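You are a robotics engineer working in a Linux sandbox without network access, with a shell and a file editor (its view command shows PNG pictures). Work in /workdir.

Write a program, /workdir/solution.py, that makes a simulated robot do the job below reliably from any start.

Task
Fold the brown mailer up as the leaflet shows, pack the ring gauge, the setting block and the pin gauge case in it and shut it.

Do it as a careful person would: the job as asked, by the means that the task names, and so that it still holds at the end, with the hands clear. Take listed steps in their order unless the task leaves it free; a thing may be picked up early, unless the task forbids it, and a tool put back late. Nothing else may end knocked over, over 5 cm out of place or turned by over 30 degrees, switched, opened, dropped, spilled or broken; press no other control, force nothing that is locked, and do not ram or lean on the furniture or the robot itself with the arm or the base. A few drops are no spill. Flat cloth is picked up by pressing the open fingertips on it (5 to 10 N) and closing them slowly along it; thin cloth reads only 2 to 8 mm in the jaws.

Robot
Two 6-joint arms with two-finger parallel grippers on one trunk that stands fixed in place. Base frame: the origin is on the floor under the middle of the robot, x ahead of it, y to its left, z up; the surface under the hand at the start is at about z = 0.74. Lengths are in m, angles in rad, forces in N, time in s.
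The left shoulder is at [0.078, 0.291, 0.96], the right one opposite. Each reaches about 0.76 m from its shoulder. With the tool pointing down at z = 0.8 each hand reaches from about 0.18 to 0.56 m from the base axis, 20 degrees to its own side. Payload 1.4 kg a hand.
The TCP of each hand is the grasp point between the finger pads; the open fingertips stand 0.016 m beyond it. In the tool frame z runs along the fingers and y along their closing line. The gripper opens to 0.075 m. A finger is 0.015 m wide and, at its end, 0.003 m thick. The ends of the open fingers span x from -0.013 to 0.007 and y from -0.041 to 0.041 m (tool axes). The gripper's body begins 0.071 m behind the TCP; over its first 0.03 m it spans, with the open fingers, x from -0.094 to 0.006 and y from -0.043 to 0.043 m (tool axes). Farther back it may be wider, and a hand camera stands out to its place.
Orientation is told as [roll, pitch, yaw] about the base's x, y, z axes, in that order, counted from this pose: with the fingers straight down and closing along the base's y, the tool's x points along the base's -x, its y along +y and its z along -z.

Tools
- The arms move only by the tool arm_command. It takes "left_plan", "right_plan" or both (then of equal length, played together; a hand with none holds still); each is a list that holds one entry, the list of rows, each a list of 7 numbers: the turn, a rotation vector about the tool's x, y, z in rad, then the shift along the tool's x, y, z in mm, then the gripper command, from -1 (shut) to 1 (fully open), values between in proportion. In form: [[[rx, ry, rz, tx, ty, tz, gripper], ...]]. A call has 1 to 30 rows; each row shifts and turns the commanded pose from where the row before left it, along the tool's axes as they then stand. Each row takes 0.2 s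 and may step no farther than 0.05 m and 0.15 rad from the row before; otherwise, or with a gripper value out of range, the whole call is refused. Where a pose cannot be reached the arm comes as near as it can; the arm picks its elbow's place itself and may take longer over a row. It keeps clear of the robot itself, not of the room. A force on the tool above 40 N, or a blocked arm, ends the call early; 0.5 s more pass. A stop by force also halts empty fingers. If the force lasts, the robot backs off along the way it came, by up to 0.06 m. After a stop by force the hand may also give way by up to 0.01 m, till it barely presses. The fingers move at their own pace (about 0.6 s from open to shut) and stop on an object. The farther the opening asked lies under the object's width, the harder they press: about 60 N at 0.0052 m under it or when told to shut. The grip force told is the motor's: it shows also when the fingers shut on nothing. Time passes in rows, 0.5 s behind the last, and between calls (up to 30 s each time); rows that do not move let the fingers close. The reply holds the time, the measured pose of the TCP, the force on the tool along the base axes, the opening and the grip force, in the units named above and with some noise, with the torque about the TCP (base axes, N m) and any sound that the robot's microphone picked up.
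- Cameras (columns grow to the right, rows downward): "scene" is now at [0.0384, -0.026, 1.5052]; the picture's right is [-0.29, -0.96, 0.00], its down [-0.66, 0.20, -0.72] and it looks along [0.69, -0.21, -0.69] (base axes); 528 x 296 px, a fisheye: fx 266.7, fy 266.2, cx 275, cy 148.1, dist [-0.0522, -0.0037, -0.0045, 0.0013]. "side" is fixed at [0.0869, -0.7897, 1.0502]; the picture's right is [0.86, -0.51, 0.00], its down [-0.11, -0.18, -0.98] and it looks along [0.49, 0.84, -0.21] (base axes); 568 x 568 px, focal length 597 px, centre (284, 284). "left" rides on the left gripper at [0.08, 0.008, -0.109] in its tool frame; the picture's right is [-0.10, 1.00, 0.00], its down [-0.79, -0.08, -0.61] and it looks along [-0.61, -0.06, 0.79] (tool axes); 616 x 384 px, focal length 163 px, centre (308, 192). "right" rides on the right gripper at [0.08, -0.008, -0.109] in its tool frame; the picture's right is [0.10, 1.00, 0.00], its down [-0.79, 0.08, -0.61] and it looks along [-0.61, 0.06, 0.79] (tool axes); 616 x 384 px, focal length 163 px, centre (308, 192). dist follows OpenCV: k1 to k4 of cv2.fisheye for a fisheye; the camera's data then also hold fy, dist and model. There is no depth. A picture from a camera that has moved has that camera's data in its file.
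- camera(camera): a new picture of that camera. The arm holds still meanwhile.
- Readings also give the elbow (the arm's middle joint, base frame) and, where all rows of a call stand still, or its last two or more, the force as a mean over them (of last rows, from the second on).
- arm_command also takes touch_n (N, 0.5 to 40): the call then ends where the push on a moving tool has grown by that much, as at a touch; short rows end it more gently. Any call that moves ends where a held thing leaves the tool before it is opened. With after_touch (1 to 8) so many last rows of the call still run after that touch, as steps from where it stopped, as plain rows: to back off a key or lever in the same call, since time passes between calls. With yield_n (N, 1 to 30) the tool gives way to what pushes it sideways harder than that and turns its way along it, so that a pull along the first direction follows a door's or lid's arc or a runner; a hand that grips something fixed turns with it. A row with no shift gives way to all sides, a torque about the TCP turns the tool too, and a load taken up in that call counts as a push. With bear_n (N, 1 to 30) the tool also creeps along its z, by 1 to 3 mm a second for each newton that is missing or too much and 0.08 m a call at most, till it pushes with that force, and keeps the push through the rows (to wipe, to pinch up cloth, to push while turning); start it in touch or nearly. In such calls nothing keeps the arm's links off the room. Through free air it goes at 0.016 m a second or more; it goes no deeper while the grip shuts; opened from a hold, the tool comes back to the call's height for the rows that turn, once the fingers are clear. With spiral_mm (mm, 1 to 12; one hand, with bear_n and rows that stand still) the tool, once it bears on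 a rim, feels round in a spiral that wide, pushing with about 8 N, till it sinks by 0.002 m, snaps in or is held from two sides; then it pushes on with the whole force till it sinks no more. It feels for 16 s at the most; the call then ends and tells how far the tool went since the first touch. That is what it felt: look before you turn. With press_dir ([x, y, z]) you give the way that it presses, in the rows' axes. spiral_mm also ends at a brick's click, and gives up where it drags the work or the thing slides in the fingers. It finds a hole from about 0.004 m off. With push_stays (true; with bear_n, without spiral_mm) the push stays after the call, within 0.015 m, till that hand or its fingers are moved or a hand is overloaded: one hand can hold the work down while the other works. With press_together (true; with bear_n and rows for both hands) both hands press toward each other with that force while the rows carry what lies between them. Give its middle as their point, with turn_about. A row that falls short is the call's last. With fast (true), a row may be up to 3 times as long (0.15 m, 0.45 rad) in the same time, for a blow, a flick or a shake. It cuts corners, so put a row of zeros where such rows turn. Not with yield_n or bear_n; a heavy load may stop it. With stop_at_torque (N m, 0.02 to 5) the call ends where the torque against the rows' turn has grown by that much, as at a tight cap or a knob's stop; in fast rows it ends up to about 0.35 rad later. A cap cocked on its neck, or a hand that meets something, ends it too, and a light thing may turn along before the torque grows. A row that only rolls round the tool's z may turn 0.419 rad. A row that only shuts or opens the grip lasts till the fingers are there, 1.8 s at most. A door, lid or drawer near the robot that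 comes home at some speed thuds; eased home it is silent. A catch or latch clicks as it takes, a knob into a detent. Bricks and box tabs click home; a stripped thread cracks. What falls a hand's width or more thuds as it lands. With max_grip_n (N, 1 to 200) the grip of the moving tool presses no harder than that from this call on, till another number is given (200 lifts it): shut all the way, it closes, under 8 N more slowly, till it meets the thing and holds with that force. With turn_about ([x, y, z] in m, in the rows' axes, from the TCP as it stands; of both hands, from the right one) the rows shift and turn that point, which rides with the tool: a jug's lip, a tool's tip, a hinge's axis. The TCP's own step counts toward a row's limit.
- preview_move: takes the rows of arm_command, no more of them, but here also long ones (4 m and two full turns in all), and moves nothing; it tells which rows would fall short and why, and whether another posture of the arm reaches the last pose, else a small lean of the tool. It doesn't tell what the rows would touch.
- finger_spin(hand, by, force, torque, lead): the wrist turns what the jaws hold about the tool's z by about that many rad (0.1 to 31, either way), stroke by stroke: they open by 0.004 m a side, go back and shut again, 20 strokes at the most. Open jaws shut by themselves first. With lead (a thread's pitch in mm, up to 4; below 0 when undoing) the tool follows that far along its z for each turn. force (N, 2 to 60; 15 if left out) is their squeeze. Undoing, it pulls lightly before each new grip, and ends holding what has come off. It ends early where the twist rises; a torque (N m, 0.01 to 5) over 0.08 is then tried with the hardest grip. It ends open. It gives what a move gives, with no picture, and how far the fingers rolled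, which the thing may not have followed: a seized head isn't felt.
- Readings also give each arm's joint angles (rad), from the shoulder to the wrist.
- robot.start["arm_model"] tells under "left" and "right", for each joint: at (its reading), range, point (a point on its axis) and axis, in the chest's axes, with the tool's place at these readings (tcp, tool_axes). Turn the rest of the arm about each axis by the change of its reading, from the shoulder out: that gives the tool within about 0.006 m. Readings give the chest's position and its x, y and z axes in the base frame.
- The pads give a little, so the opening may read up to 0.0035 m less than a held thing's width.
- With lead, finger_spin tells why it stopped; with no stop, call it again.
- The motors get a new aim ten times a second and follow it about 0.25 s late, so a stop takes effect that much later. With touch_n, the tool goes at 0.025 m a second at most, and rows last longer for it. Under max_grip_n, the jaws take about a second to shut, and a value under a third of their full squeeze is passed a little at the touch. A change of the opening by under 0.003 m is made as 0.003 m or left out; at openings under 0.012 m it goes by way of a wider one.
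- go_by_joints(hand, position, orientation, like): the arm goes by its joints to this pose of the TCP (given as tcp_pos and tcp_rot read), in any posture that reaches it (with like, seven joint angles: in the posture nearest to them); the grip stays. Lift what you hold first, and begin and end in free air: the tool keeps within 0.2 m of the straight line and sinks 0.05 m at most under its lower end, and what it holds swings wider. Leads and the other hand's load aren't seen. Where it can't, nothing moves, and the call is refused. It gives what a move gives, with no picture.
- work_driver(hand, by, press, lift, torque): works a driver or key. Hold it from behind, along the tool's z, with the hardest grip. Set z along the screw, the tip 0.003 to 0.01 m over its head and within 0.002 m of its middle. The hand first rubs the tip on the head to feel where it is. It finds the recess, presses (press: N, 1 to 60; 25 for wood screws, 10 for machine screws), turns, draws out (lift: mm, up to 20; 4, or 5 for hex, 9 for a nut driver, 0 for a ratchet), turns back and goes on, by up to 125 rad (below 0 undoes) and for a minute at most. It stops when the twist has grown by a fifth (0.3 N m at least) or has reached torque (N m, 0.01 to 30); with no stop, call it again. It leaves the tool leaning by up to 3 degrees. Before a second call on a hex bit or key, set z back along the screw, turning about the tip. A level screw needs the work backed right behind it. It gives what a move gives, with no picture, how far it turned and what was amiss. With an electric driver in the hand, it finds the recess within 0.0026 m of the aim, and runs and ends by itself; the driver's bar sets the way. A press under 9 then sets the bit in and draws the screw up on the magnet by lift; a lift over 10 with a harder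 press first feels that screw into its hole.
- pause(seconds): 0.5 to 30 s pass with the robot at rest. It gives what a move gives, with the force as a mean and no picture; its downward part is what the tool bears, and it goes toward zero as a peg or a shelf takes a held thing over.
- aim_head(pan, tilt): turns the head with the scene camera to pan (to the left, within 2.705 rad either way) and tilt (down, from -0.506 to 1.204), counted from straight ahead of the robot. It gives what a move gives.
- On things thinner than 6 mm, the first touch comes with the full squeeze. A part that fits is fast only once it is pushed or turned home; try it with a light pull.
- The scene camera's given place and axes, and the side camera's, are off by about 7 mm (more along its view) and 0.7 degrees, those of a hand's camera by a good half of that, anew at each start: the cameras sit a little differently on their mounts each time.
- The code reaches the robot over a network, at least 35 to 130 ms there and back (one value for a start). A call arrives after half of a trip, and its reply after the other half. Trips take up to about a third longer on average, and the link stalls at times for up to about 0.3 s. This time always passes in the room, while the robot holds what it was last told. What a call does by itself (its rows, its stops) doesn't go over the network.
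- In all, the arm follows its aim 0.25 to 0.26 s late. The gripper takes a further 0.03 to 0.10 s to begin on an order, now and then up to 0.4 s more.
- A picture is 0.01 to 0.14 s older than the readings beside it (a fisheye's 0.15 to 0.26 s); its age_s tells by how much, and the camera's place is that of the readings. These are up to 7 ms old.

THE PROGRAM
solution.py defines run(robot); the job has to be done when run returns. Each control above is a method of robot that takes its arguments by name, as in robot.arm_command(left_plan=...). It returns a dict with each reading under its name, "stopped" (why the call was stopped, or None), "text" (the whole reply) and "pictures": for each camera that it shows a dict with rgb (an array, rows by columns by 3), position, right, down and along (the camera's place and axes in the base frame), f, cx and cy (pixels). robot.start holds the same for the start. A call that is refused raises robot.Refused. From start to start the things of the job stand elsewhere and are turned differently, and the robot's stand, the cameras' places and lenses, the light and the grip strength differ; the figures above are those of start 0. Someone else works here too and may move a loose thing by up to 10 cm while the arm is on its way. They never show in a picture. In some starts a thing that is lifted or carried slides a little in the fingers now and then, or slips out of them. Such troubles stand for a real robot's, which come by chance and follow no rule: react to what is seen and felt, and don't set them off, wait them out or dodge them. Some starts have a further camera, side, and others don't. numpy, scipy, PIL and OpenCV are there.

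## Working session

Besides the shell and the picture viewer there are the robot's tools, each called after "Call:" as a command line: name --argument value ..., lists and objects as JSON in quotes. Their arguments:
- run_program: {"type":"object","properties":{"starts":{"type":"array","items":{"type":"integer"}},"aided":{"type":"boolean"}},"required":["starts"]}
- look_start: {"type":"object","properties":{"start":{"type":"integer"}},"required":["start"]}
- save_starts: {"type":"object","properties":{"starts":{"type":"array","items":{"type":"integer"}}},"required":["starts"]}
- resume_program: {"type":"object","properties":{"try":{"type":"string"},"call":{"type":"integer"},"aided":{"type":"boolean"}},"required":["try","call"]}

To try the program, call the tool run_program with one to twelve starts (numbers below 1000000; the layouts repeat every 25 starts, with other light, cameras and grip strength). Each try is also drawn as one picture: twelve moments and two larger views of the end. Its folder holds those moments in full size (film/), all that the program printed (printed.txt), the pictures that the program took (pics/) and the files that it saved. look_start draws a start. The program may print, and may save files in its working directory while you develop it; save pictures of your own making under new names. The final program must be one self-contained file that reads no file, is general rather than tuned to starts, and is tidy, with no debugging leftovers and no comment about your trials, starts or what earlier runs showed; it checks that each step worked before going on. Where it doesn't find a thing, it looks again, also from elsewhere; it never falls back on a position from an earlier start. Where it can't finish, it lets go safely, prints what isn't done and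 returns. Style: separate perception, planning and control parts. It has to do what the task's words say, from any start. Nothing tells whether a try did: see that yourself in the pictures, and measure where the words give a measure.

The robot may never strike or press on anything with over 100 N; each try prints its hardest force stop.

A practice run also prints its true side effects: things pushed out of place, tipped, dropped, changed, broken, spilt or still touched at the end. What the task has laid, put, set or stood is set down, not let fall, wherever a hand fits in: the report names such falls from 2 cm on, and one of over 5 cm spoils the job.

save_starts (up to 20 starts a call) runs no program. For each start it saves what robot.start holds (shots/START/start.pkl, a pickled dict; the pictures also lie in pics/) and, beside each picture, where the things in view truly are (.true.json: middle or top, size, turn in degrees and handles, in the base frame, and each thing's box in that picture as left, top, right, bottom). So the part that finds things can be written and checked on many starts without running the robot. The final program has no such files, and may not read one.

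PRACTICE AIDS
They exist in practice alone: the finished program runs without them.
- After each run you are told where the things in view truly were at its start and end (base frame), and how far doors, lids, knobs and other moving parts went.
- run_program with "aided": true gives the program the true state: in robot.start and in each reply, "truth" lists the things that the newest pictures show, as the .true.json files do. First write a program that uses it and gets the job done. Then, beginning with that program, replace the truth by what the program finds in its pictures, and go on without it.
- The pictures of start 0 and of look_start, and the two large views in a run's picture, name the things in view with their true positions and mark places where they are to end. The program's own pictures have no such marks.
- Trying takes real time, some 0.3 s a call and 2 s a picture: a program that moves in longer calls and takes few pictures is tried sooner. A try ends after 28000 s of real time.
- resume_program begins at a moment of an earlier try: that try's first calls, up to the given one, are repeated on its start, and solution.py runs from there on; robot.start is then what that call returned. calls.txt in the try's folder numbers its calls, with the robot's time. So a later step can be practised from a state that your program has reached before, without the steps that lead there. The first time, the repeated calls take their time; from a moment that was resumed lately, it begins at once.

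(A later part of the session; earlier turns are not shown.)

```bash
cd /workdir; cat src/e_control.py src/d_plan2.py src/c_see3.py
```

```text
# ----------------------------------------------------------------------------------------------------------------
# Control
# ----------------------------------------------------------------------------------------------------------------

JOINT_FRICTION = vec(0.3, 0.95, 0.75, 0.75, 0.6, 0.45)      # degrees that a joint trails its command
JOINT_STIFFNESS = vec(76, 76, 76, 11, 11.5, 10)             # N m per rad
ROW_SHIFT, ROW_TURN, CALL_ROWS = 49, 0.147, 30


class Dropped(Mishap):
    """What the hand carried has left it."""


class Arm:
    """Turns the true poses wanted of one hand into rows for its soft, slightly misread joints."""

    def __init__(self, hand, calibration, reply):
        self.hand, self.calibration = hand, calibration
        self.contact = FINGERTIP
        self.restart(reply, 1000 * reply[hand + '_width'])

    @property
    def offsets(self):
        return self.calibration.offsets[self.hand]

    def true_tcp(self, reply):
        return forward(self.hand, read_joints(reply, self.hand) + self.offsets)

    def restart(self, reply, width):
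        """Takes the measured pose as the commanded one, as the robot does after a stop."""
        tcp = self.true_tcp(reply)
        self.command = read_tcp(reply, self.hand)
        self.aim = Way(tcp.point(FINGERTIP), tcp.R, width)
        self.lead = np.zeros(6)

    def give(self, q, force):
        """How far the joints give under a force at the point of contact."""
        if not force.any():
            return np.zeros(6)
        tip = forward(self.hand, q).point(self.contact)
        levers = [(forward(self.hand, q + 0.01 * e).point(self.contact) - tip) / np.radians(0.01) for e in np.eye(6)]
        return np.degrees(np.array(levers) @ force / 1000 / JOINT_STIFFNESS)

    def row(self, way):
        q = way.joints(self.hand)[0]
        self.lead = np.clip(self.lead + 2 * (q - self.aim.joints(self.hand)[0]), -JOINT_FRICTION, JOINT_FRICTION)
        step = self.command.inverse().then(forward(self.hand, q - self.offsets + self.lead + self.give(q, way.force)))
        spin = Rotation.from_matrix(step.R).as_rotvec()
        part = 1 / max(1, np.linalg.norm(step.p) / ROW_SHIFT, np.linalg.norm(spin) / ROW_TURN)
        self.command, self.aim = self.command.then(nudge(part * np.r_[step.p, np.degrees(spin)])), way
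        return [float(v) for v in (*(part * spin), *(part * step.p), np.clip(2 * way.width / OPEN - 1, -1, 1))]


class Hands:
    """Moves both hands along waypoints in the table frame."""

    def __init__(self, robot, calibration):
        self.robot, self.reply = robot, robot.start
        self.arms = {hand: Arm(hand, calibration, self.reply) for hand in SIDE}
        self.carrying = False
        self.clicks = 0

    def aim(self, hand):
        return self.arms[hand].aim

    def tip(self, hand):
        return self.arms[hand].true_tcp(self.reply).point(FINGERTIP)

    def tips(self):
        return {hand: self.tip(hand) for hand in SIDE}

    def width(self, hand):
        return 1000 * self.reply[hand + '_width']

    def grips(self, hand, width):
        return abs(self.width(hand) + 1 - width) < 5 and self.reply[hand + '_grip_force'] > 10

    def sample(self, goals, step):
        """Splits a list of goals, each with a waypoint for every moving hand, into steps of one row."""
        last = {hand: self.aim(hand) for hand in goals[0]}
        path = []
        for goal in goals:
            goal, count = {hand: way.within_reach(hand) for hand, way in goal.items()}, 1
            for hand in goal:
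                a, b = last[hand], goal[hand]
                spin = np.degrees(Rotation.from_matrix(a.R.T @ b.R).magnitude())
                count = max(count, np.linalg.norm(b.tip - a.tip) / step, spin / min(6, 2 + step / 4),
                            np.linalg.norm(b.force - a.force) / 3, abs(b.width - a.width) / step / 2)
            count = int(np.ceil(count - 1e-6))
            path += [{hand: last[hand].toward(goal[hand], (i + 1) / count).within_reach(hand) for hand in goal}
                     for i in range(count)]
            last = goal
        return path

    def move(self, ways, step=30, grip=None):
        """Passes the waypoints of one or both hands together, at most step mm a row."""
        path = self.sample([dict(zip(ways, goal)) for goal in zip(*ways.values())], step)
        holding = {hand: self.aim(hand) for hand in SIDE if hand not in ways and self.aim(hand).force.any()}
        while path:
            done = self.play(path[:CALL_ROWS], {'max_grip_n': grip} if grip else {})
            if any(not self.aim(hand).force.any() for hand in holding):
                self.play(self.sample([holding], 10)[:CALL_ROWS], {})
            path = path[done:] and self.sample(path[done:], step)

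    def play(self, path, options):
        """Makes one call and tells how many of its rows are done. A stop slackens both arms."""
        plans = {hand + '_plan': [[self.arms[hand].row(point[hand]) for point in path]] for hand in path[0]}
        self.reply = self.robot.arm_command(**plans, **options)
        self.clicks += self.reply['text'].count('click')
        stopped = self.reply['stopped'] or ('out of reach' if 'out of reach' in self.reply['text'] else '')
        if not stopped:
            return len(path)
        row = re.search(r'row (\d+)', stopped)
        done = int(row.group(1)) if row else len(path)
        for hand in SIDE:
            self.restart(hand, path[done - 1].get(hand, self.aim(hand)).width)
        if 'left the tool' not in stopped:
            raise Mishap('a move fell short: ' + stopped)
        if self.carrying:
            raise Dropped('a gauge slipped out of the fingers')
        return done

    def restart(self, hand, width):
        """Commands the pose that a hand is in, since a stop leaves its command unknown."""
        reply = self.reply
        self.arms[hand].restart(reply, width)
        with suppress(self.robot.Refused):
            self.reply = self.robot.go_by_joints(hand=hand, position=list(reply[hand + '_tcp_pos']),
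                                                 orientation=list(reply[hand + '_tcp_rot']), like=list(reply[hand + '_joint angles']))

    def follow(self, ways, step, axes=(1, 1, 1)):
        """Like move, but adds to each waypoint what the tip missed the ones before by."""
        bias = {hand: np.zeros(3) for hand in ways}
        for goal in zip(*ways.values()):
            self.move({hand: [way.shifted(*bias[hand])] for hand, way in zip(ways, goal)}, step)
            for hand, way in zip(ways, goal):
                bias[hand] += 0.8 * (way.tip - self.tip(hand)) * axes
                bias[hand] /= max(1, np.linalg.norm(bias[hand]) / 22)

    def perform(self, hand, frame, strokes):
        """Plays strokes that are told for the left hand in a frame."""
        for stroke in strokes:
            self.move({hand: [way.for_hand(hand).out_of(frame) for way in stroke.ways]}, stroke.step, stroke.grip)
            if stroke.stray and np.linalg.norm(self.tip(hand) - self.aim(hand).tip) > stroke.stray:
                raise Mishap('the finger slipped off the card')

    def back_off(self, hand):
        """Stops pressing, opens the jaws and draws the fingers out the way they point."""
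        arm = self.arms[hand]
        arm.contact, tcp = FINGERTIP, arm.true_tcp(self.reply)
        here = Way(tcp.point(FINGERTIP), tcp.R, arm.aim.width)
        free = here.opened(OPEN).shifted(0, 0, (OPEN - self.width(hand)) / 2 * abs(tcp.R[2, 1]))
        self.move({hand: [here, free]}, 8, 200)
        if here.tip[2] < 120:
            away = free.shifted(*(-45 * tcp.R[:, 2]))
            self.move({hand: [away, away.shifted(0, 0, max(0, 120 - away.tip[2]))]}, 12)


# ----------------------------------------------------------------------------------------------------------------
# Planning: taking, moving and packing the gauges, in the table frame
# ----------------------------------------------------------------------------------------------------------------

PACKING_LEAN = 24       # the lean at which the hand fits into the open box
SLOTS = {'setting block': -4, 'ring gauge': 47, 'pin gauge case': -50}

# way is the waypoint at the gauge, with open jaws; shift is how far from its middle the gauge is taken.
Grasp = namedtuple('Grasp', 'hand way lean shift')


def grasp_way(name, place, heading, lean, shift=0):
    axes = turn(2, heading) @ attitude(180, 0, lean)
    tip = vec(*place[:2], 4 + PAD * abs(sin(lean))) - shift * vec(cos(heading), sin(heading), 0)
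    return Way(tip, axes, min(GAUGES[name].width + 30, OPEN))


def hover(way, distance):
    return way.shifted(*(distance * (UP - way.R[:, 2]) / 2))


class Surroundings(namedtuple('Surroundings', 'bench box angles gauges')):
    """What the hands have to keep clear of."""

    def room(self, hand, way):
        """How far a waypoint is from the arm's limits and from obstacles, in degrees or mm."""
        q, margin = way.joints(hand)
        if margin < 0:
            return margin
        corners = [frame.point(solid.corners) for frame, solid in robot_solids(hand, q, way.width, True)]
        points = np.vstack([(c[:, None] + c).reshape(-1, 3) / 2 for c in corners[:5]] + corners[6:])
        high = points[points[:, 2] > 25]
        frames = panel_frames(self.box, self.angles)
        mailer = min(panel.solid.distance(frames[name].local(high)).min() for name, panel in PANELS.items())
        board = np.maximum((self.bench.far - points[:, 0]) * cos(30) + points[:, 2] * sin(30),
                           np.abs(points[:, 1] - self.bench.left + 600) - 225)
        return min(margin, BEAM.distance(points).min() + 5, mailer, board.min() + 10, self.bench.left + 15 - points[:, 1].max())

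    def finger_room(self, name, way):
        fingers = way.tip + np.outer([-1, 1], way.R[:, 1]) * (way.width / 2 + 2)
        return min([GAUGES[other].solid.distance(frame.local(fingers * [1, 1, 0] + 8 * UP)).min() + 3
                    for other, frame in self.gauges.items() if other != name] + [99])

    def grasp(self, name, leans):
        """The best way to take a gauge with one of these leans, or None."""
        gauge, frame = GAUGES[name], self.gauges[name]
        long = gauge.length > gauge.width
        headings = flat_pose(frame)[2] + np.arange(0, 360, 180 if long else 20)
        options = []
        for hand, heading, lean, shift in product(SIDE, headings, leans, {0, long * (len(leans) > 1) * 0.3 * gauge.length}):
            way = grasp_way(name, frame.p, heading, lean, shift)
            if way.joints(hand)[1] > 3:
                room = min(self.room(hand, way), self.room(hand, hover(way, 60)), self.finger_room(name, way))
                cost = abs(lean - 12) / 10 + shift / 5 + (1 - cos(heading)) * 2 + 10 * (SIDE[hand] * self.box.local(frame.p)[1] < 0)
                options.append((min(room, 20) - cost, room, Grasp(hand, way, lean, shift)))
        options = [option for option in options if option[1] > 4]
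        return max(options, key=lambda option: option[0])[2] if options else None

    def parking_way(self, name, grasp, in_the_way):
        """Where to set a held gauge down so that it is out of the way and easy to take again."""
        bench, hand = self.bench, grasp.hand
        places = table_grid(max(bench.near + 70, 330), bench.far - 50, bench.right + 100, bench.left - 70, 20).reshape(-1, 3)
        free = ~in_the_way(name, places, 20) & (SIDE[hand] * self.box.local(places)[:, 1] > 0)
        for other, frame in self.gauges.items():
            free &= (other == name) | (np.linalg.norm(places - frame.p, axis=1) > 100)
        places = places[free]
        for place in places[np.argsort(np.linalg.norm(places - self.gauges[name].p, axis=1))]:
            heading = atan2(*(place - shoulder(hand))[1::-1])
            ways = [grasp_way(name, place, heading, lean, grasp.shift) for lean in (grasp.lean, PACKING_LEAN)]
            if all(self.room(hand, hover(way, distance)) > 12 for way in ways for distance in (0, 60)):
                return ways[0]
        raise Trouble(f'there is no free place for the {name}')


def folding_space(box, places):
    """A test for places on the table that the blank or the hands pass while the mailer is folded."""
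    first, last = places
    path = [flat_frame(*pose) for pose in np.linspace(flat_pose(box), flat_pose(first), 5)]
    zones = [(first, rectangle(140, 290, 0, 260)), (last, rectangle(-140, 140, -305, 305))]
    zones += [(frame, rectangle(-65, 65, -260, 260)) for frame in places]

    def in_the_way(name, points, margin=0):
        distances = [blank_distance(frame.local(points)) for frame in path]
        distances += [Solid.prism(zone, -999, 999).distance(frame.local(points)) for frame, zone in zones]
        return np.min(distances, 0) < GAUGES[name].length / 2 + 8 + margin
    return in_the_way


def slot_way(name, box):
    """The waypoint at which a held gauge lies in its place in the box."""
    y = SLOTS[name]
    return way((0, y, 4 + PAD * sin(PACKING_LEAN) + CARD), (180, -y / 8, PACKING_LEAN), GAUGES[name].width - 10).out_of(box)


# ----------------------------------------------------------------------------------------------------------------
# Perception: the mailer's pose and folds
# ----------------------------------------------------------------------------------------------------------------

def branch(name):
    """A panel and all that hang on it."""
    return [name] + [part for child in FLAT if PANELS[child].parent == name for part in branch(child)]


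def card_evidence(tint, light):
    return 0.5 * np.clip(1 - 2 * tint.sum(-1) / TABLE_TINT.sum(), -1, 1)


def track_mailer(pictures, box, angles, loose):
    """Fits the box frame and the folds to pictures, beginning with what is expected. loose gives the range of each
    fold that may be far from its expected angle."""
    space = box.point(Solid.prism(rectangle(-170, 350, -290, 290), 0, 280).corners)
    windows = [Window(picture, space, 4 if picture.camera in SIDE else 1, card_evidence) for picture in pictures]
    angles = dict(angles)

    def parts(names, box, angles):
        frames = panel_frames(box, angles)
        return [(frames[name], PANELS[name].solid) for name in names]

    def fit_fold(name, tries):
        moving = branch(name)
        rest = [window.draw(parts([n for n in PANELS if n not in moving], box, angles)) for window in windows]

        def score(angle):
            placed = parts(moving, box, {**angles, name: angle})
            return sum(window.score(window.draw(placed, under)) for window, under in zip(windows, rest))
        angles[name] = climb(lambda angle: score(angle[0]), vec(max(tries, key=score)), [2], 2)[0]

    def pose_score(pose):
        placed = parts(PANELS, flat_frame(*pose), angles)
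        return windows[0].score(windows[0].draw(placed))
    for wide in (True, False):
        for name, (low, high) in loose.items():
            fit_fold(name, np.arange(low, high + 1, 3.0) if wide else [angles[name]])
        box = flat_frame(*climb(pose_score, flat_pose(box), vec(4, 4, 1.6) / (1 if wide else 2), 3))
    return box, angles
```

```bash
cd /workdir; cat src/b_model.py; cat dev/l.sh; ls runs | tail -5; ls dev
```

```text
# ----------------------------------------------------------------------------------------------------------------
# Shapes of the mailer, the gauges and the robot, as convex solids
# ----------------------------------------------------------------------------------------------------------------

CARD = 2.8
HINGE_Z = CARD / 2
GAUGE_HEIGHT = 16


class Solid(namedtuple('Solid', 'corners planes')):
    """A convex body: its corners, and the planes n.x + d = 0 that bound it."""

    @staticmethod
    def around(corners):
        corners = np.array(corners, float)
        return Solid(corners, np.unique(ConvexHull(corners).equations.round(5), axis=0))

    @staticmethod
    def prism(outline, low, high):
        return Solid.around([(x, y, z) for x, y in outline for z in (low, high)])

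    def distance(self, points):
        """How far points lie outside (near corners a little too low)."""
        return (points @ self.planes[:, :3].T + self.planes[:, 3]).max(-1)


def rectangle(x0, x1, y0, y1):
    return [(x0, y0), (x1, y0), (x1, y1), (x0, y1)]


def circle(x, radius, corners=12):
    return [(x + radius * cos(a), radius * sin(a)) for a in np.arange(0, 360, 360 / corners)]


Panel = namedtuple('Panel', 'parent hinge axis outline solid')


def cut_blank():
    """The panels of the flat blank. Each turns about a hinge on its parent, positive toward the box's inside."""
    tuck = [(253.5, 88), (303, 88), (316, 83), (321, 70)]
    panels = {'base': (None, (0, 0), (1, 0), rectangle(-61.5, 61.5, -103.3, 103.3)),
              'front': ('base', (-61.5, 0), (0, 1), rectangle(-134.5, -61.5, -100, 100)),
              'back': ('base', (61.5, 0), (0, -1), rectangle(61.5, 134.6, -100, 100)),
              'lid': ('back', (134.6, 0), (0, -1), rectangle(134.6, 253.5, -92, 92)),
              'tuck': ('lid', (253.5, 0), (0, -1), tuck + [(x, -y) for x, y in tuck[::-1]])}
    ear = [(63.5, 100), (134.5, 100), (131.5, 136), (117, 159.5), (67, 159.5), (63.5, 156)]
    wing = [(136.5, 92), (246, 92), (223, 157.5), (189, 157.5), (165, 142), (148, 124), (140, 111), (136.5, 100)]
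    for hand, s in SIDE.items():
        for name, parent, outline in (
                ('front ear', 'front', [(-x, y) for x, y in ear]), ('back ear', 'back', ear), ('wing', 'lid', wing),
                ('outer', 'base', rectangle(-63, 63, 103.3, 176.3)),
                ('ridge', f'{hand} outer', rectangle(-60, 60, 176.3, 183.1)),
                ('inner', f'{hand} ridge', [(-59.5, 183.1), (59.5, 183.1), (55.5, 254), (-55.5, 254)])):
            panels[f'{hand} {name}'] = (parent, (0, s * outline[0][1]), (s, 0), [(x, s * y) for x, y in outline])
    return {name: Panel(parent, vec(*hinge, HINGE_Z), vec(*axis, 0), np.array(outline), Solid.prism(outline, 0, CARD))
            for name, (parent, hinge, axis, outline) in panels.items()}


PANELS = cut_blank()
FLAT = {name: 0.0 for name in PANELS if name != 'base'}


def panel_frames(box, angles):
    frames = {'base': box}
    for name in FLAT:
        panel = PANELS[name]
        fold = cv2.Rodrigues(np.radians(angles[name]) * panel.axis)[0]
        frames[name] = frames[panel.parent].then(Frame(panel.hinge - fold @ panel.hinge, fold))
    return frames


def blank_distance(points):
    """How far points on the table, in the box frame, lie outside the flat blank."""
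    return np.min([panel.solid.distance(points * [1, 1, 0] + [0, 0, HINGE_Z]) for panel in PANELS.values()], 0)


def blank_outline(spacing=5):
    """Points along the cut edge of the flat blank, with their outward directions."""
    points, normals = [], []
    for panel in PANELS.values():
        for a, b in zip(panel.outline, np.roll(panel.outline, -1, 0)):
            count = int(np.linalg.norm(b - a) / spacing)
            normal = vec(b[1] - a[1], a[0] - b[0], 0) / np.linalg.norm(b - a)
            points += [vec(*(a + (b - a) * (k + 0.5) / count), CARD) for k in range(count)]
            normals += [normal * np.sign(normal[:2] @ (a - panel.outline.mean(0)))] * count
    points, normals = np.array(points), np.array(normals)
    free = blank_distance(points + 6 * normals) > 3
    return points[free], normals[free]


OUTLINE, OUTWARD = blank_outline()

Gauge = namedtuple('Gauge', 'length width solid margin')


def gauge(length, width, outline):
    solid = Solid.prism(outline, 0, GAUGE_HEIGHT)
    return Gauge(length, width, solid, Solid.around(solid.corners * [1 + 12 / length, 1 + 12 / width, 1.1]))


GAUGES = {'setting block': gauge(60, 28, rectangle(-30, 30, -14, 14)), 'ring gauge': gauge(52, 52, circle(0, 26.3, 16)),
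          'pin gauge case': gauge(85, 40, rectangle(-42.5, 42.5, -20, 20))}
HALO = Solid.prism(circle(0, 70, 8), 0, GAUGE_HEIGHT).corners

FINGER = Solid.around([(x, y, z) for x, thick, z in ((8, 4, 17), (-8, 4, 17), (8, 24, -64), (-92, 24, -64),
                                                     (-92, 24, -52), (-36, 9, -16)) for y in (-1, thick)])
HAND_BODY = [Solid.prism(rectangle(-96, 8, -46, 46), -92, -66), Solid.prism(circle(-44, 34), -200, -88)]
HAND_CAMERA = Solid.prism(rectangle(-15, 100, -24, 24), -140, -98)
LINK_SOLIDS = [Solid.prism(circle(0, 50, 8), -45, length + 45) for length in LINKS[1:]]
BEAM = Solid.prism(rectangle(-100, 165, -420, 420), 100, 160)


def robot_solids(hand, q, width, with_camera):
    """One arm as a list of frames and solids."""
    tcp, ends = forward(hand, q), skeleton(hand, q)
    parts = [(tcp.then(Frame(vec(0, s * width / 2, 0), np.diag([1, s, 1]))), FINGER) for s in (1, -1)]
    parts += [(tcp, solid) for solid in HAND_BODY + [HAND_CAMERA] * with_camera]
    for a, b, solid in zip(ends, ends[1:], LINK_SOLIDS):
        along = b - a
        parts.append((Frame(a, turn(2, atan2(along[1], along[0])) @ turn(1, atan2(np.hypot(*along[:2]), along[2]))), solid))
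    return parts
#!/bin/bash
# l.sh RUN START [from to]: brief log, or all lines of calls from..to
d=$(ls -d /workdir/runs/$1_start$2)
if [ -z "$3" ]; then grep -E '^(\*|!!)' $d/log.txt | cut -c1-220; else awk -v a=$3 -v b=$4 '{ if (match($0,/^#[0-9]+/)) n=substr($0,2,RLENGTH-1)+0; if (n>=a && n<=b) print }' $d/log.txt | cut -c1-260; fi
095_start1
095_start18
095_start5
096_start0
097_start0
b.sh
cal075.pkl
calfit.py
cam.py
clr.py
dry.py
ed.py
flatfit.py
geo.py
handview.py
hooks.py
kin.py
l.sh
last.sh
layouts.py
load.py
old
opt.py
probe.py
probe_an.py
py.sh
reach.py
sheet.py
side.py
srch.py
stiff.py
stiff2.py
t_cal.py
t_cal2.py
t_items.py
tabmap.py
x1.py
```

View /workdir/start0/pics/000_scene.png

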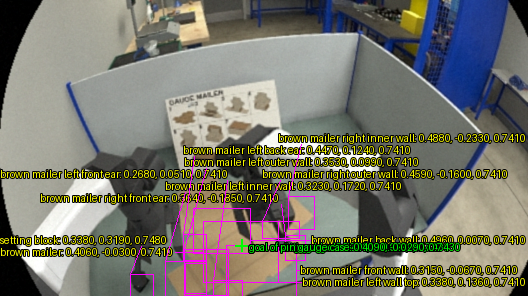

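```bash
cd /workdir; dev/l.sh 095 0 239 330
```

```text
#240 | r20 (151 -132 109) e(-2 0 -3) F(6 0 -1) w0   >> B=61
#241 | r14 (53 -132 141) e(-1 1 -5) F(6 1 -1) w0   >> Lid=4 Rw=8 box=(376 -2 3)
#242 | r12 (108 -132 133) e(0 0 -3) F(-4 1 0) w0   >> Lid=1 Rw=2
#243 | r17 (0 -240 120) e(-2 0 -1) F(5 -2 0) w70   >> Rt=0
#244 | r10 (-112 -60 52) e(-4 -1 -2) F(2 0 0) w0
#245 | r9 (-62 -60 56) e(-4 0 -2) F(-4 -1 0) w0   >> F=92 B=84
#246 | r6 (-86 -60 56) e(0 0 -1) F(4 2 -1) w0   >> F=80
#247 | r9 (0 -240 120) e(-1 1 -2) F(-3 1 0) w70
#248 | r18 (-5 -98 80) e(1 1 -1) F(-2 -2 1) w40
#249 | r5 (9 -98 26) e(-4 -2 -4) F(-2 -1 3) w40
#250 | r4 (9 -98 26) e(-3 -2 -4) F(0 -1 1) w12
#251 | r7 (9 -98 26) e(-3 -3 -5) F(-1 0 2) w3   >> Rfe=91 box=(377 -2 3)
#252 | r8 (9 -98 10) e(-11 -3 -6) F(-2 -2 18) w3   >> Rfe=89 Rbe=89
#253 | r4 (9 -98 10) e(-11 -3 -6) F(-3 -2 19) w2
#254 | l10 (-10 187 57) e(3 -2 1) F(0 0 -4) w64
#255 | l7 (0 240 120) e(2 0 1) F(-1 0 -2) w70   >> B=92 Rw=0
* look #258 2s box (377 -2 3) err(3 -1 0) F=77/80 B=92/92 Lfe=102/91?
* == bend the lid out of the way (resume at 258; 502 s real)
#259 | l15 (20 142 125) e(1 1 -4) F(-2 1 0) w0
#260 | l12 (110 142 125) e(5 6 1) F(-4 1 0) w0   >> Lw=-42 Lid=-3
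#261 | l8 (30 142 125) e(3 11 -1) F(3 2 0) w0   >> Lw=31
#262 | l15 (0 240 120) e(0 -1 -2) F(-3 -1 0) w70   >> Lw=3
#263 | l20 (20 10 140) e(1 -1 -1) F(-2 4 0) w0   >> Lid=0
#264 | l13 (122 10 140) e(-1 -5 0) F(-6 1 1) w0   >> Lid=-46 box=(378 -2 3)
#265 | l10 (30 10 140) e(0 1 -2) F(2 0 -2) w0   >> Lid=-21
#266 | l20 (0 240 120) e(0 -1 -2) F(-2 -1 0) w70
* look #269 2s box (378 -2 3) err(3 -2 0) Lid=-19/-21? Lfe=102/91? Lw=2/3
* == lock the left side wall (resume at 269; 541 s real)
#270 | l14 (-12 240 14) e(-2 1 -4) F(0 2 2) w44
#271 | l14 (-12 232 6) e(-3 -1 -2) F(-3 9 3) w45
#272 | l22 (-12 166 85) e(-4 -4 -1) F(-2 1 0) w44   >> Lt=25 Li=5
#273 | l12 (-12 236 63) e(3 -1 1) F(0 -1 -1) w44
#274 | l12 (0 280 120) e(1 -1 -2) F(-2 -2 0) w71
* look #277 2s box (378 -2 3) err(3 -1 0) Lfe=102/91? Lt=10/25 Li=20/5
#278 | l15 (-2 268 18) e(4 1 -1) F(-3 -3 1) w0
#279 | l3 (-2 230 16) e(1 0 -1) F(3 2 -1) w0
#280 | l26 (-2 113 102) e(0 1 -3) F(-2 2 0) w75   >> Lo=84 Lt=44 Li=12 Lw=2
#281 | l12 (-2 85 50) e(0 5 -4) F(-1 2 3) w66   >> B=91 Lfe=94 Lbe=102 Lo=91 Lt=53 Li=75 Rfe=90 Rbe=90
#282 | l17 (6 100 18) e(-5 4 8) F(-3 1 14) w8   >> F=81 Lfe=90 Lbe=90 Lo=90 Lt=58 Li=122
#283 | l4 (12 104 21) e(-1 -6 2) F(-1 -2 1) w30   >> Lt=46 Li=117
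#284 | l7 (38 110 28) e(-1 -9 -2) F(1 -2 -1) w36   >> Lt=45 Li=118 Lw=-2
#285 | l8 (38 110 17) e(1 -8 2) F(-1 0 16) w36   >> Lt=46
#286 | l13 (38 110 17) e(1 -2 1) F(-1 2 17) w16   >> Lt=61 box=(379 -2 3)
#287 | l2 (38 110 17) e(1 -2 1) F(-2 2 19) w16
#288 | l2 (38 110 17) e(1 -2 0) F(-2 2 20) w13   >> Lt=62
#289 | l2 (38 110 17) e(0 -3 0) F(-2 2 22) w13
#290 | l2 (38 110 17) e(0 -3 0) F(-2 3 24) w13   >> Lt=63 Li=117
#291 | l2 (38 110 17) e(-1 -2 -3) F(-2 2 26) w13   >> Li=116
#292 | l2 (38 110 17) e(-2 0 -5) F(-1 2 27) w13   >> Lt=64
#293 | l2 (38 110 17) e(-4 1 -6) F(-2 1 29) w13   >> Li=115
#294 | l2 (38 110 17) e(-4 2 -6) F(-2 1 30) w13   >> Lt=65
#295 | l2 (38 110 17) e(-5 1 -6) F(0 2 32) w13
#296 | l2 (38 110 17) e(-5 1 -7) F(-1 2 34) w13   >> Li=114
#297 | l2 (38 110 17) e(-5 2 -7) F(-2 2 35) w13   >> Lt=66
#298 | l12 (38 110 30) e(-2 -5 -3) F(-1 0 -1) w40   >> Lt=58 Li=107
#299 | l11 (-20 98 105) e(3 0 0) F(2 0 -2) w40   >> F=82 Lfe=88 Lo=51 Lt=38 Li=73
#300 | l16 (0 240 120) e(3 0 -2) F(-1 -1 1) w71
* look #303 2s box (379 -2 3) err(4 -4 0) Lfe=102/88? Lo=49/51? Lt=24/38 Li=88/73
#304 | l15 (-2 268 18) e(6 1 -2) F(-2 -2 2) w0
#305 | l3 (-2 230 16) e(0 -1 -2) F(1 1 -2) w0   >> F=83
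#306 | l26 (-2 113 102) e(0 -2 -3) F(-2 2 0) w75
#307 | l12 (-2 85 50) e(-6 31 -11) F(0 2 3) w66 a(7 1 1)   >> Lfe=90 Lo=20 Lt=50 Li=99
#308 | l17 (6 100 18) e(-4 5 -3) F(-1 0 6) w2   >> Lfe=93 Lbe=93 Lo=29 Lt=56 Li=121
#309 | l4 (12 104 21) e(0 -6 -2) F(-2 1 0) w30   >> Lfe=91 Lbe=91 Lo=8 Lt=42 Li=90
#310 | l7 (38 110 28) e(2 0 0) F(2 -2 -1) w36   >> Lo=18 Lt=33 Li=65
#311 | l8 (38 110 17) e(-4 6 -9) F(-2 0 12) w36   >> Lo=7
#312 | l13 (38 110 17) e(-2 -1 -11) F(-2 -1 10) w3   >> Lbe=90 Lo=18 box=(380 -2 3)
#313 | l2 (38 110 17) e(-2 -1 -11) F(0 0 11) w3
#314 | l2 (38 110 17) e(-3 -1 -11) F(-1 0 14) w3
#315 | l2 (38 110 17) e(-4 0 -12) F(-3 0 16) w3
#316 | l2 (38 110 17) e(-4 0 -12) F(-1 0 16) w3
#317 | l2 (38 110 17) e(-4 0 -12) F(0 -1 19) w3   >> Lo=17
#318 | l2 (38 110 17) e(-5 0 -12) F(-1 0 19) w3   >> Lo=16
#319 | l2 (38 110 17) e(-5 1 -13) F(-3 1 22) w3   >> B=92 Lo=15
#320 | l2 (38 110 17) e(-6 2 -15) F(-2 0 24) w3
#321 | l2 (38 110 17) e(-8 3 -18) F(-3 0 25) w3   >> Lo=14
#322 | l2 (38 110 17) e(-8 4 -18) F(-4 1 27) w3
#323 | l2 (38 110 17) e(-9 4 -18) F(-3 0 28) w3   >> Lo=13
#324 | l12 (38 110 30) e(0 3 -1) F(1 -1 -3) w40   >> Lbe=91 Lo=18 Lt=32 Li=64
#325 | l11 (-20 98 105) e(3 1 0) F(1 1 -1) w40
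#326 | l16 (0 240 120) e(2 0 -2) F(-2 0 -1) w71   >> Lt=33
* look #329 2s box (380 -2 3) err(3 -3 0) Lfe=102/91? Lo=17/18? Lt=6/33 Li=88/64
#330 | l15 (-2 268 18) e(5 -1 -1) F(-1 -1 1) w0
```

```bash
cd /workdir; dev/l.sh 094 2 221 330
```

```text
#222 | r20 (151 -132 109) e(-1 -1 -4) F(3 -1 0) w0   >> B=64
#223 | r14 (53 -132 141) e(-1 -1 -5) F(3 0 -2) w0   >> Lid=4 Rw=10 box=(376 1 1)
#224 | r12 (108 -132 133) e(1 -3 -3) F(-3 0 1) w0   >> Lid=1 Rw=2
#225 | r17 (0 -240 120) e(-1 -1 -2) F(2 0 0) w70
#226 | r10 (-112 -60 52) e(-3 -3 -4) F(0 0 2) w0   >> B=84
#227 | r9 (-62 -60 56) e(-1 0 -1) F(-5 0 1) w0   >> F=92 box=(377 1 1)
#228 | r6 (-86 -60 56) e(-2 -2 -2) F(2 1 1) w0   >> F=80
#229 | r9 (0 -240 120) e(-2 -3 -1) F(-5 1 0) w70
#230 | r18 (-5 -98 80) e(-1 -1 -2) F(-2 -2 1) w40
#231 | r5 (9 -98 26) e(-4 -4 -5) F(0 1 1) w40
#232 | r4 (9 -98 26) e(-4 -4 -5) F(1 1 2) w12
#233 | r7 (9 -98 26) e(-4 -4 -5) F(-1 0 2) w3   >> Rfe=90 Rbe=91
#234 | r8 (9 -98 10) e(-9 -6 -2) F(-2 0 20) w3   >> F=83 B=92 Rbe=90
#235 | r4 (9 -98 10) e(-9 -6 -2) F(-3 -1 21) w3
#236 | l10 (-10 187 57) e(1 -4 3) F(-1 0 -2) w64   >> F=84
#237 | l7 (0 240 120) e(0 1 2) F(-1 0 -1) w70   >> Lid=2
* look #240 2s box (377 1 1) err(0 1 0) F=81/84 B=92/92 Rw=-8/2
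* == bend the lid out of the way (resume at 240; 45 s real)
#241 | l15 (20 142 125) e(0 0 -2) F(-3 2 1) w0
#242 | l12 (110 142 125) e(7 6 4) F(-4 2 0) w0   >> Lw=-39 Lid=-3 box=(379 1 0)
#243 | l8 (30 142 125) e(2 9 2) F(3 1 0) w0   >> Lw=30
#244 | l15 (0 240 120) e(-1 0 -1) F(-4 0 -1) w70   >> F=85 Lw=3
#245 | l20 (20 10 140) e(0 0 -1) F(-1 3 0) w0   >> Lid=1
#246 | l14 (130 10 140) e(-6 -4 -6) F(-7 2 0) w0   >> Rfe=88 Lid=-46 box=(389 3 -4)
#247 | l10 (30 10 140) e(1 0 1) F(2 -1 0) w0   >> Ri=0 Lid=-21
#248 | l20 (0 240 120) e(0 1 -1) F(-4 -1 -1) w70   >> F=86
* look #251 2s box (389 3 -4) err(-1 1 0) Lid=-21/-21? Lw=-4/3
* == lock the left side wall (resume at 251; 80 s real)
#252 | l13 (-12 240 14) e(-3 0 -3) F(0 0 2) w45
#253 | l14 (-12 232 6) e(-3 2 0) F(0 9 9) w46
#254 | l22 (-12 166 85) e(-6 -3 1) F(-2 2 2) w45   >> Lt=16 Li=74 Rfe=89 box=(387 2 -3)
#255 | l12 (-12 236 63) e(1 -1 1) F(0 0 -2) w45   >> Lt=4 Li=28
#256 | l12 (0 280 120) e(0 0 0) F(-3 -2 0) w71
* look #259 2s box (387 2 -3) err(-1 1 0) Lt=11/4 Li=19/28
#260 | l15 (-2 268 18) e(0 1 1) F(-1 0 1) w0
#261 | l3 (-2 230 16) e(-1 0 0) F(4 2 -1) w0   >> Li=29
#262 | l26 (-2 113 102) e(-1 1 -2) F(-2 3 1) w74   >> Lo=85 Lt=11 Li=51 Ro=1
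#263 | l12 (-2 85 50) e(-4 7 -5) F(1 0 3) w66   >> B=91 Lo=90 Lt=18 Li=115 Lbe=95
#264 | l17 (6 100 18) e(-9 4 6) F(-3 -1 8) w8   >> Lfe=90 Lt=56 Li=123 Lbe=90
#265 | l4 (12 104 21) e(-8 -2 -2) F(-3 0 0) w30   >> Lt=48 Li=120 Rfe=88 Rbe=89
#266 | l7 (38 110 28) e(-6 -5 -2) F(2 -2 -2) w37   >> Lt=42 Li=126 Lw=0
#267 | l8 (38 110 17) e(-4 -6 2) F(-3 0 17) w37   >> Lt=45 Li=122
#268 | l13 (38 110 17) e(-3 -3 1) F(-2 1 16) w18   >> Lt=69 Li=111 box=(388 2 -3)
#269 | l2 (38 110 17) e(-4 -3 0) F(-1 1 18) w18
#270 | l2 (38 110 17) e(-4 -3 0) F(-2 1 20) w18
#271 | l2 (38 110 17) e(-4 -3 0) F(-1 1 23) w18
#272 | l2 (38 110 17) e(-4 -3 -1) F(-4 2 25) w18   >> Lt=70 Li=110
#273 | l2 (38 110 17) e(-6 -2 -2) F(-2 2 26) w18
#274 | l2 (38 110 17) e(-8 0 -6) F(-1 1 26) w18
#275 | l2 (38 110 17) e(-9 -1 -7) F(0 1 28) w18
#276 | l2 (38 110 17) e(-10 -1 -8) F(-1 2 28) w16
#277 | l2 (38 110 17) e(-11 -1 -8) F(-1 2 31) w16   >> Lt=71
#278 | l2 (38 110 17) e(-11 -3 -11) F(0 4 34) w14   >> Lt=94 Li=87 Ro=0
!! #278 ['heard: click, click']
#279 | l12 (38 110 30) e(-4 -1 -1) F(2 -1 -2) w40   >> Li=86
#280 | l11 (-20 98 105) e(-2 2 -1) F(2 0 -1) w40   >> F=87
#281 | l16 (0 240 120) e(0 0 -1) F(-2 -1 0) w70
#283 pic left   >> Lid=-20
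* look #284 2s box (388 2 -3) err(-1 -1 1) Lo=86/90 Lt=96/94 Li=84/86?
* == lock the right side wall (resume at 284; 182 s real)
#285 | l16 (-20 100 110) e(0 1 0) F(-3 4 0) w39
#286 | l10 (5 100 26) e(-2 2 -2) F(0 1 2) w20
#287 | l9 (5 100 26) e(-4 3 -4) F(-1 0 13) w9   >> Lt=93 Li=87
#288 | r9 (5 -99 12) e(-2 -7 -5) F(-2 0 1) w34   >> Rt=0
#289 | r11 (-20 -98 105) e(-1 -2 0) F(0 -1 -2) w34
#290 | r16 (0 -240 120) e(-1 -2 -2) F(-4 1 -1) w70
* look #291 1s box (388 2 -3) err(-2 2 0)
#292 | r14 (-12 -240 14) e(-4 -2 -4) F(0 0 2) w44
#293 | r14 (-12 -232 6) e(-5 2 -1) F(-1 -7 7) w45   >> box=(388 4 -3)
#294 | r22 (-12 -166 85) e(-5 -3 2) F(-4 -5 5) w44   >> Rt=51 Ri=30 box=(387 5 -3)
#295 | r12 (-12 -236 62) e(0 -3 1) F(2 1 -3) w44   >> Rt=21 Ri=11
#296 | r12 (0 -280 120) e(0 -2 -3) F(-2 2 0) w70
* look #299 2s box (387 5 -3) err(-1 2 0) Rt=10/21 Ri=18/11
#300 | r15 (-2 -268 18) e(4 -4 -2) F(-2 2 2) w0
#301 | r3 (-2 -230 16) e(-3 -1 -2) F(3 -1 -1) w0
#302 | r26 (-2 -113 102) e(-3 -3 -4) F(-2 -2 1) w75   >> Rfe=89 Ro=87 Rt=34 Ri=17 Rw=1
#303 | r12 (-2 -85 50) e(-7 -11 -8) F(0 0 3) w66   >> Rfe=90 Rbe=90 Ro=90 Rt=99 Ri=36
#304 | r17 (6 -100 18) e(-10 -3 7) F(-3 0 14) w8   >> F=86 Rt=69 Ri=111 box=(388 5 -3)
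#305 | r4 (12 -104 21) e(-6 -4 -5) F(-2 -1 0) w30   >> Rt=77 Ri=102
#306 | r7 (38 -110 28) e(-4 -3 -3) F(1 0 -1) w37   >> Rt=79 Ri=100
#307 | r8 (38 -110 17) e(-3 -3 -2) F(-1 0 16) w37   >> Rt=94 Ri=86
!! #307 ['heard: click, click']
#308 | r13 (38 -110 17) e(-3 0 -2) F(-2 -2 16) w24
#309 | r9 (38 -110 30) e(-6 -3 -3) F(0 1 -3) w40
#310 | r11 (-20 -98 105) e(-1 -2 0) F(1 0 -1) w40
#311 | r16 (0 -240 120) e(-1 -3 -1) F(-3 1 0) w71   >> F=89
* look #314 2s box (388 5 -3) err(0 0 1) Ro=97/90? Rt=87/94 Ri=104/86?
* == pack the setting block (resume at 314; 303 s real)
#315 | l8 (4 97 28) e(-1 4 -4) F(1 0 0) w34   >> Lt=92
#316 | l9 (-20 98 105) e(0 1 2) F(0 0 -1) w34
#317 | l16 (0 240 120) e(-1 0 0) F(-2 -1 -1) w71
* look #318 1s box (388 5 -3) err(-1 2 0) Ri=104/86
#319 | l13 (-37 339 265) e(0 1 -1) F(-2 0 -1) w0 | r13 (1 -350 265) e(-1 -3 -1) F(-5 0 -3) w0
* locate setting block (534 365 7) err (-2 -2 -2)
#321 | l10 (113 365 64) e(-1 -1 -1) F(-2 -1 1) w58
#323 | l3 (99 363 131) e(2 0 3) F(3 1 -1) w58
#324 | l9 (110 377 64) e(-2 1 -1) F(-2 0 2) w58
#326 | l3 (100 367 131) e(1 1 3) F(0 0 -2) w58
#327 | l9 (114 374 64) e(-2 0 -2) F(0 0 2) w58
#329 | l3 (120 374 36) e(-3 1 -2) F(0 1 1) w58
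#330 | l3 (128 375 14) e(0 1 1) F(-3 0 2) w58
```

```bash
cd /workdir; dev/l.sh 097 0 275 340; grep -l click runs/*/log.txt runs/*/printed.txt 2>/dev/null | head -40
```

```text
#278 | l15 (-2 268 18) e(4 1 0) F(-2 -2 2) w0   >> F=80.5 B=92.1 Lfe=91.2 Lbe=90.6 Lo=-0.0 Lt=13.5 Li=0.5 Rfe=89.2 Ro=0.1 Rt=-0.5 Ri=0.4 Lw=3.0 Rbe=89.4 Lid=-20.4 T=-0.0 Rw=-0.4
#279 | l3 (-2 230 16) e(1 6 -1) F(0 6 -1) w0   >> Lt=18.1 Li=3.8 box=(379 -2 2)
#280 | l26 (-2 113 102) e(0 6 -4) F(-3 3 1) w75   >> Lo=90.3 Lt=28.9 Li=9.0 Rfe=89.3 Lw=-0.6 Rbe=89.6 box=(379 -3 2)
#281 | l12 (-2 85 50) e(1 6 -3) F(1 0 3) w66   >> F=79.9 B=91.3 Lfe=93.4 Lbe=105.8 Lo=90.7 Lt=51.3 Li=76.6 Rfe=89.6 Rbe=89.8
#282 | l17 (6 100 18) e(-5 4 8) F(-3 -1 12) w8   >> F=80.5 Lfe=90.0 Lbe=89.9 Lo=90.4 Lt=56.6 Li=122.9 Rfe=89.5
#283 | l4 (12 104 21) e(-4 -6 1) F(-4 -1 1) w30   >> F=80.8 B=91.2 Lfe=89.6 Lo=90.0 Lt=44.6 Li=119.0 Rfe=89.3 Rbe=89.6 box=(380 -3 2)
#284 | l7 (38 110 28) e(0 -9 -1) F(2 -2 -1) w36   >> Lt=42.9 Li=119.5 Lw=-2.6
#285 | l8 (38 110 17) e(2 -8 2) F(-2 2 16) w36   >> B=91.3 Lt=45.2 Li=119.3 Rfe=89.2 Rbe=89.5
#286 | l13 (38 110 17) e(2 -5 1) F(-2 2 16) w12   >> B=91.2 Lfe=90.0 Lbe=90.0 Lo=90.3 Lt=60.9 Li=118.7 Rfe=89.3 Rbe=89.6
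#287 | l3 (38 110 17) e(1 -4 0) F(-2 1 19) w12   >> Lt=61.1 Li=118.5
#288 | l3 (38 110 17) e(0 -3 -1) F(0 2 25) w12   >> Lt=61.7 Li=118.0
#289 | l3 (38 110 17) e(-4 0 -6) F(1 1 28) w12   >> Lbe=89.9 Lt=62.5 Li=117.2
* loosen right
#290 | r5 (8 -96 11) e(-8 -5 -6) F(0 0 14) w12   >> B=90.2 Lbe=90.0 Lt=66.3 Li=113.6 Rfe=86.7 Ro=0.0
#291 | l2 (38 110 17) e(-5 -1 -7) F(0 0 30) w10   >> Lfe=89.9 Lbe=89.9 Lt=69.7 Li=110.3
* open
#292 | l7 (38 110 17) e(-3 -10 -6) F(-1 -3 29) w30   >> B=90.0 Lfe=89.6 Lbe=89.6 Lo=89.8 Lt=69.5 Li=109.2
#293 | l4 (38 110 17) e(2 -13 -1) F(-2 -3 22) w30   >> Lo=89.9 Li=109.3
#294 | l4 (38 110 17) e(4 -15 1) F(-2 -3 14) w30   >> B=89.9 Lt=69.4 box=(380 -2 2)
#295 | l3 (38 110 17) e(4 -15 1) F(-1 -4 8) w30 a(-3 -2 -1)   >> Rbe=89.5
#296 | l5 (38 110 17) e(3 -14 1) F(-2 -2 18) w30
#297 | l4 (38 110 17) e(0 -11 -3) F(-2 -3 25) w30   >> Li=109.2
#298 | l3 (38 110 17) e(-2 -10 -6) F(0 -4 28) w30   >> Lt=69.5
* pinch
#299 | l9 (38 110 17) e(-3 0 -6) F(-1 -1 30) w13   >> B=83.0 Lfe=90.7 Lbe=90.7 Lo=90.4 Lt=68.7 Li=110.0 Rt=-0.4
#300 | l5 (38 110 17) e(-3 0 -7) F(-4 3 31) w9   >> B=83.1 Lfe=90.0 Lbe=90.0 Lo=90.3 Lt=72.4 Li=107.7
#301 | l5 (38 110 17) e(-2 -1 -7) F(-3 2 30) w9   >> B=83.2 Lt=72.9 Li=107.2
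#302 | l5 (38 110 17) e(-2 -1 -7) F(-3 2 30) w9   >> B=83.3 Lt=73.5 Li=106.7
#305 | l11 (38 110 30) e(-3 -2 -3) F(-1 -1 -2) w40   >> B=83.5 Lfe=89.5 Lbe=89.5 Lo=89.8 Lt=74.3 Li=104.9 box=(381 -2 2)
#306 | l11 (-20 98 105) e(1 2 0) F(1 1 -3) w40   >> F=83.4 Lt=73.7 Li=105.6
#307 | l16 (0 240 120) e(2 0 -3) F(-2 0 -1) w71   >> B=83.4 Lt=73.4 Lw=-2.5
* PRINT DONE
* end 307 F=83 B=83 Lfe=90 Lbe=90 Lo=90 Lt=73 Li=106 Rfe=87 Ro=0 Rt=-0 Ri=0 Lw=-2 Rbe=90 Lid=-20 T=-0 Rw=-0
runs/065_start2/log.txt
runs/066_start2/log.txt
runs/069_start2/log.txt
runs/094_start2/log.txt
```

```bash
cd /workdir; for r in 065 066 069; do echo == $r; grep -n -B9 -A1 click runs/${r}_start2/log.txt | cut -c1-230 | head -40; done
```

```text
== 065
15-      lean 40.2 out -1.5 grip 0.7 tab 79.8 7.77
16-#171 431s press | l (26 112 15) err(-1 -4 5) F(-5 3 24) w26.2
17-        box (374 4 -3) z0 t0 F=91 B=87 Lfe=90 Lo=90 Lt=70 Li=110 Rfe=92 Rbe=92 Rt=1 Lw=2
18-      lean 40.4 out -2.5 grip 8.3 tab 96.9 2.74
19-#172 432s press | l (26 112 15) err(-3 -3 2) F(-3 2 27) w26.0
20-      lean 40.0 out -2.6 grip 8.1 tab 97.0 2.71
21-#173 434s press | l (26 112 15) err(-6 -2 -1) F(-3 2 29) w26.0
22-      lean 39.4 out -2.7 grip 7.6 tab 97.0 2.69
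23-#174 435s press | l (31 103 22) err(0 0 0) F(0 0 1) w24.5
24:   !! #174 ['heard: click, click', 'stops so far: 1, the hardest at 40 N', 'stopped in row 3 (left hand): the force on the tool passed its limit at 40 N (the readings are from after the ']
25-        box (376 5 -3) z1 t0 F=91 B=87 Lfe=90 Lo=90 Lt=93 Li=86 Rfe=92 Rbe=92 Rt=1 Lw=2
== 066
1-        box (374 4 -3) z0 t0 F=91 B=87 Lfe=90 Lo=90 Lt=70 Li=110 Lw=2 Rfe=92 Rbe=92 Rt=1
2-restored /workdir/runs/065_start2/states.pkl 173
3-#174 435s press | l (26 112 15) err(-6 -2 -2) F(-4 2 30) w25.8
4-        box (374 4 -3) z0 t0 F=91 B=87 Lfe=90 Lo=90 Lt=70 Li=110 Rfe=92 Rbe=92 Rt=1 Lw=2
5-      lean 39.4 out -2.8 grip 7.1 tab 96.9 2.69
6-#175 436s press | l (26 112 15) err(-7 -3 -5) F(-3 4 31) w23.1
7:   !! #175 ['heard: click, click']
8-        box (374 4 -3) z0 t0 F=91 B=87 Lfe=90 Lo=90 Lt=93 Li=87 Rfe=92 Rbe=92 Rt=1 Lw=2
== 069
1-        box (376 7 -3) z1 t0 F=91 Lfe=90 Lbe=90 Lo=90 Lt=93 Li=88 Rfe=90 Rbe=90 Ro=90 Rt=70 Ri=110
2-restored /workdir/runs/068_start2/states.pkl 204
3-#205 494s press | r (38 -110 28) err(-1 -2 -2) F(-1 0 0) w36.0
4-        box (376 6 -3) z1 t0 Lfe=90 Lo=90 Lt=93 Li=88 Rfe=90 Rbe=90 Ro=90 Rt=69 Ri=110 Lbe=90 Rw=1
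5-      lean 35.8 out -4.4 grip 0.0 tab 95.5 2.84
6-#206 497s press | r (38 -110 17) err(-2 -4 -1) F(-3 -2 16) w36.4
7-        box (376 6 -3) z1 t0 F=91 Lfe=90 Lo=90 Lt=93 Li=88 Rfe=90 Rbe=90 Ro=90 Rt=70 Ri=109 Lbe=90
8-      lean 36.0 out -4.6 grip 1.3 tab 95.5 2.80
9-#207 511s press | r (38 -110 17) err(-3 6 -4) F(0 -1 12) w9.2
10:   !! #207 ['heard: click, click']
11-        box (376 6 -3) z0 t0 B=88 Lfe=90 Lo=90 Lt=93 Li=88 Rfe=90 Rbe=90 Ro=90 Rt=87 Ri=94 Lbe=90
```

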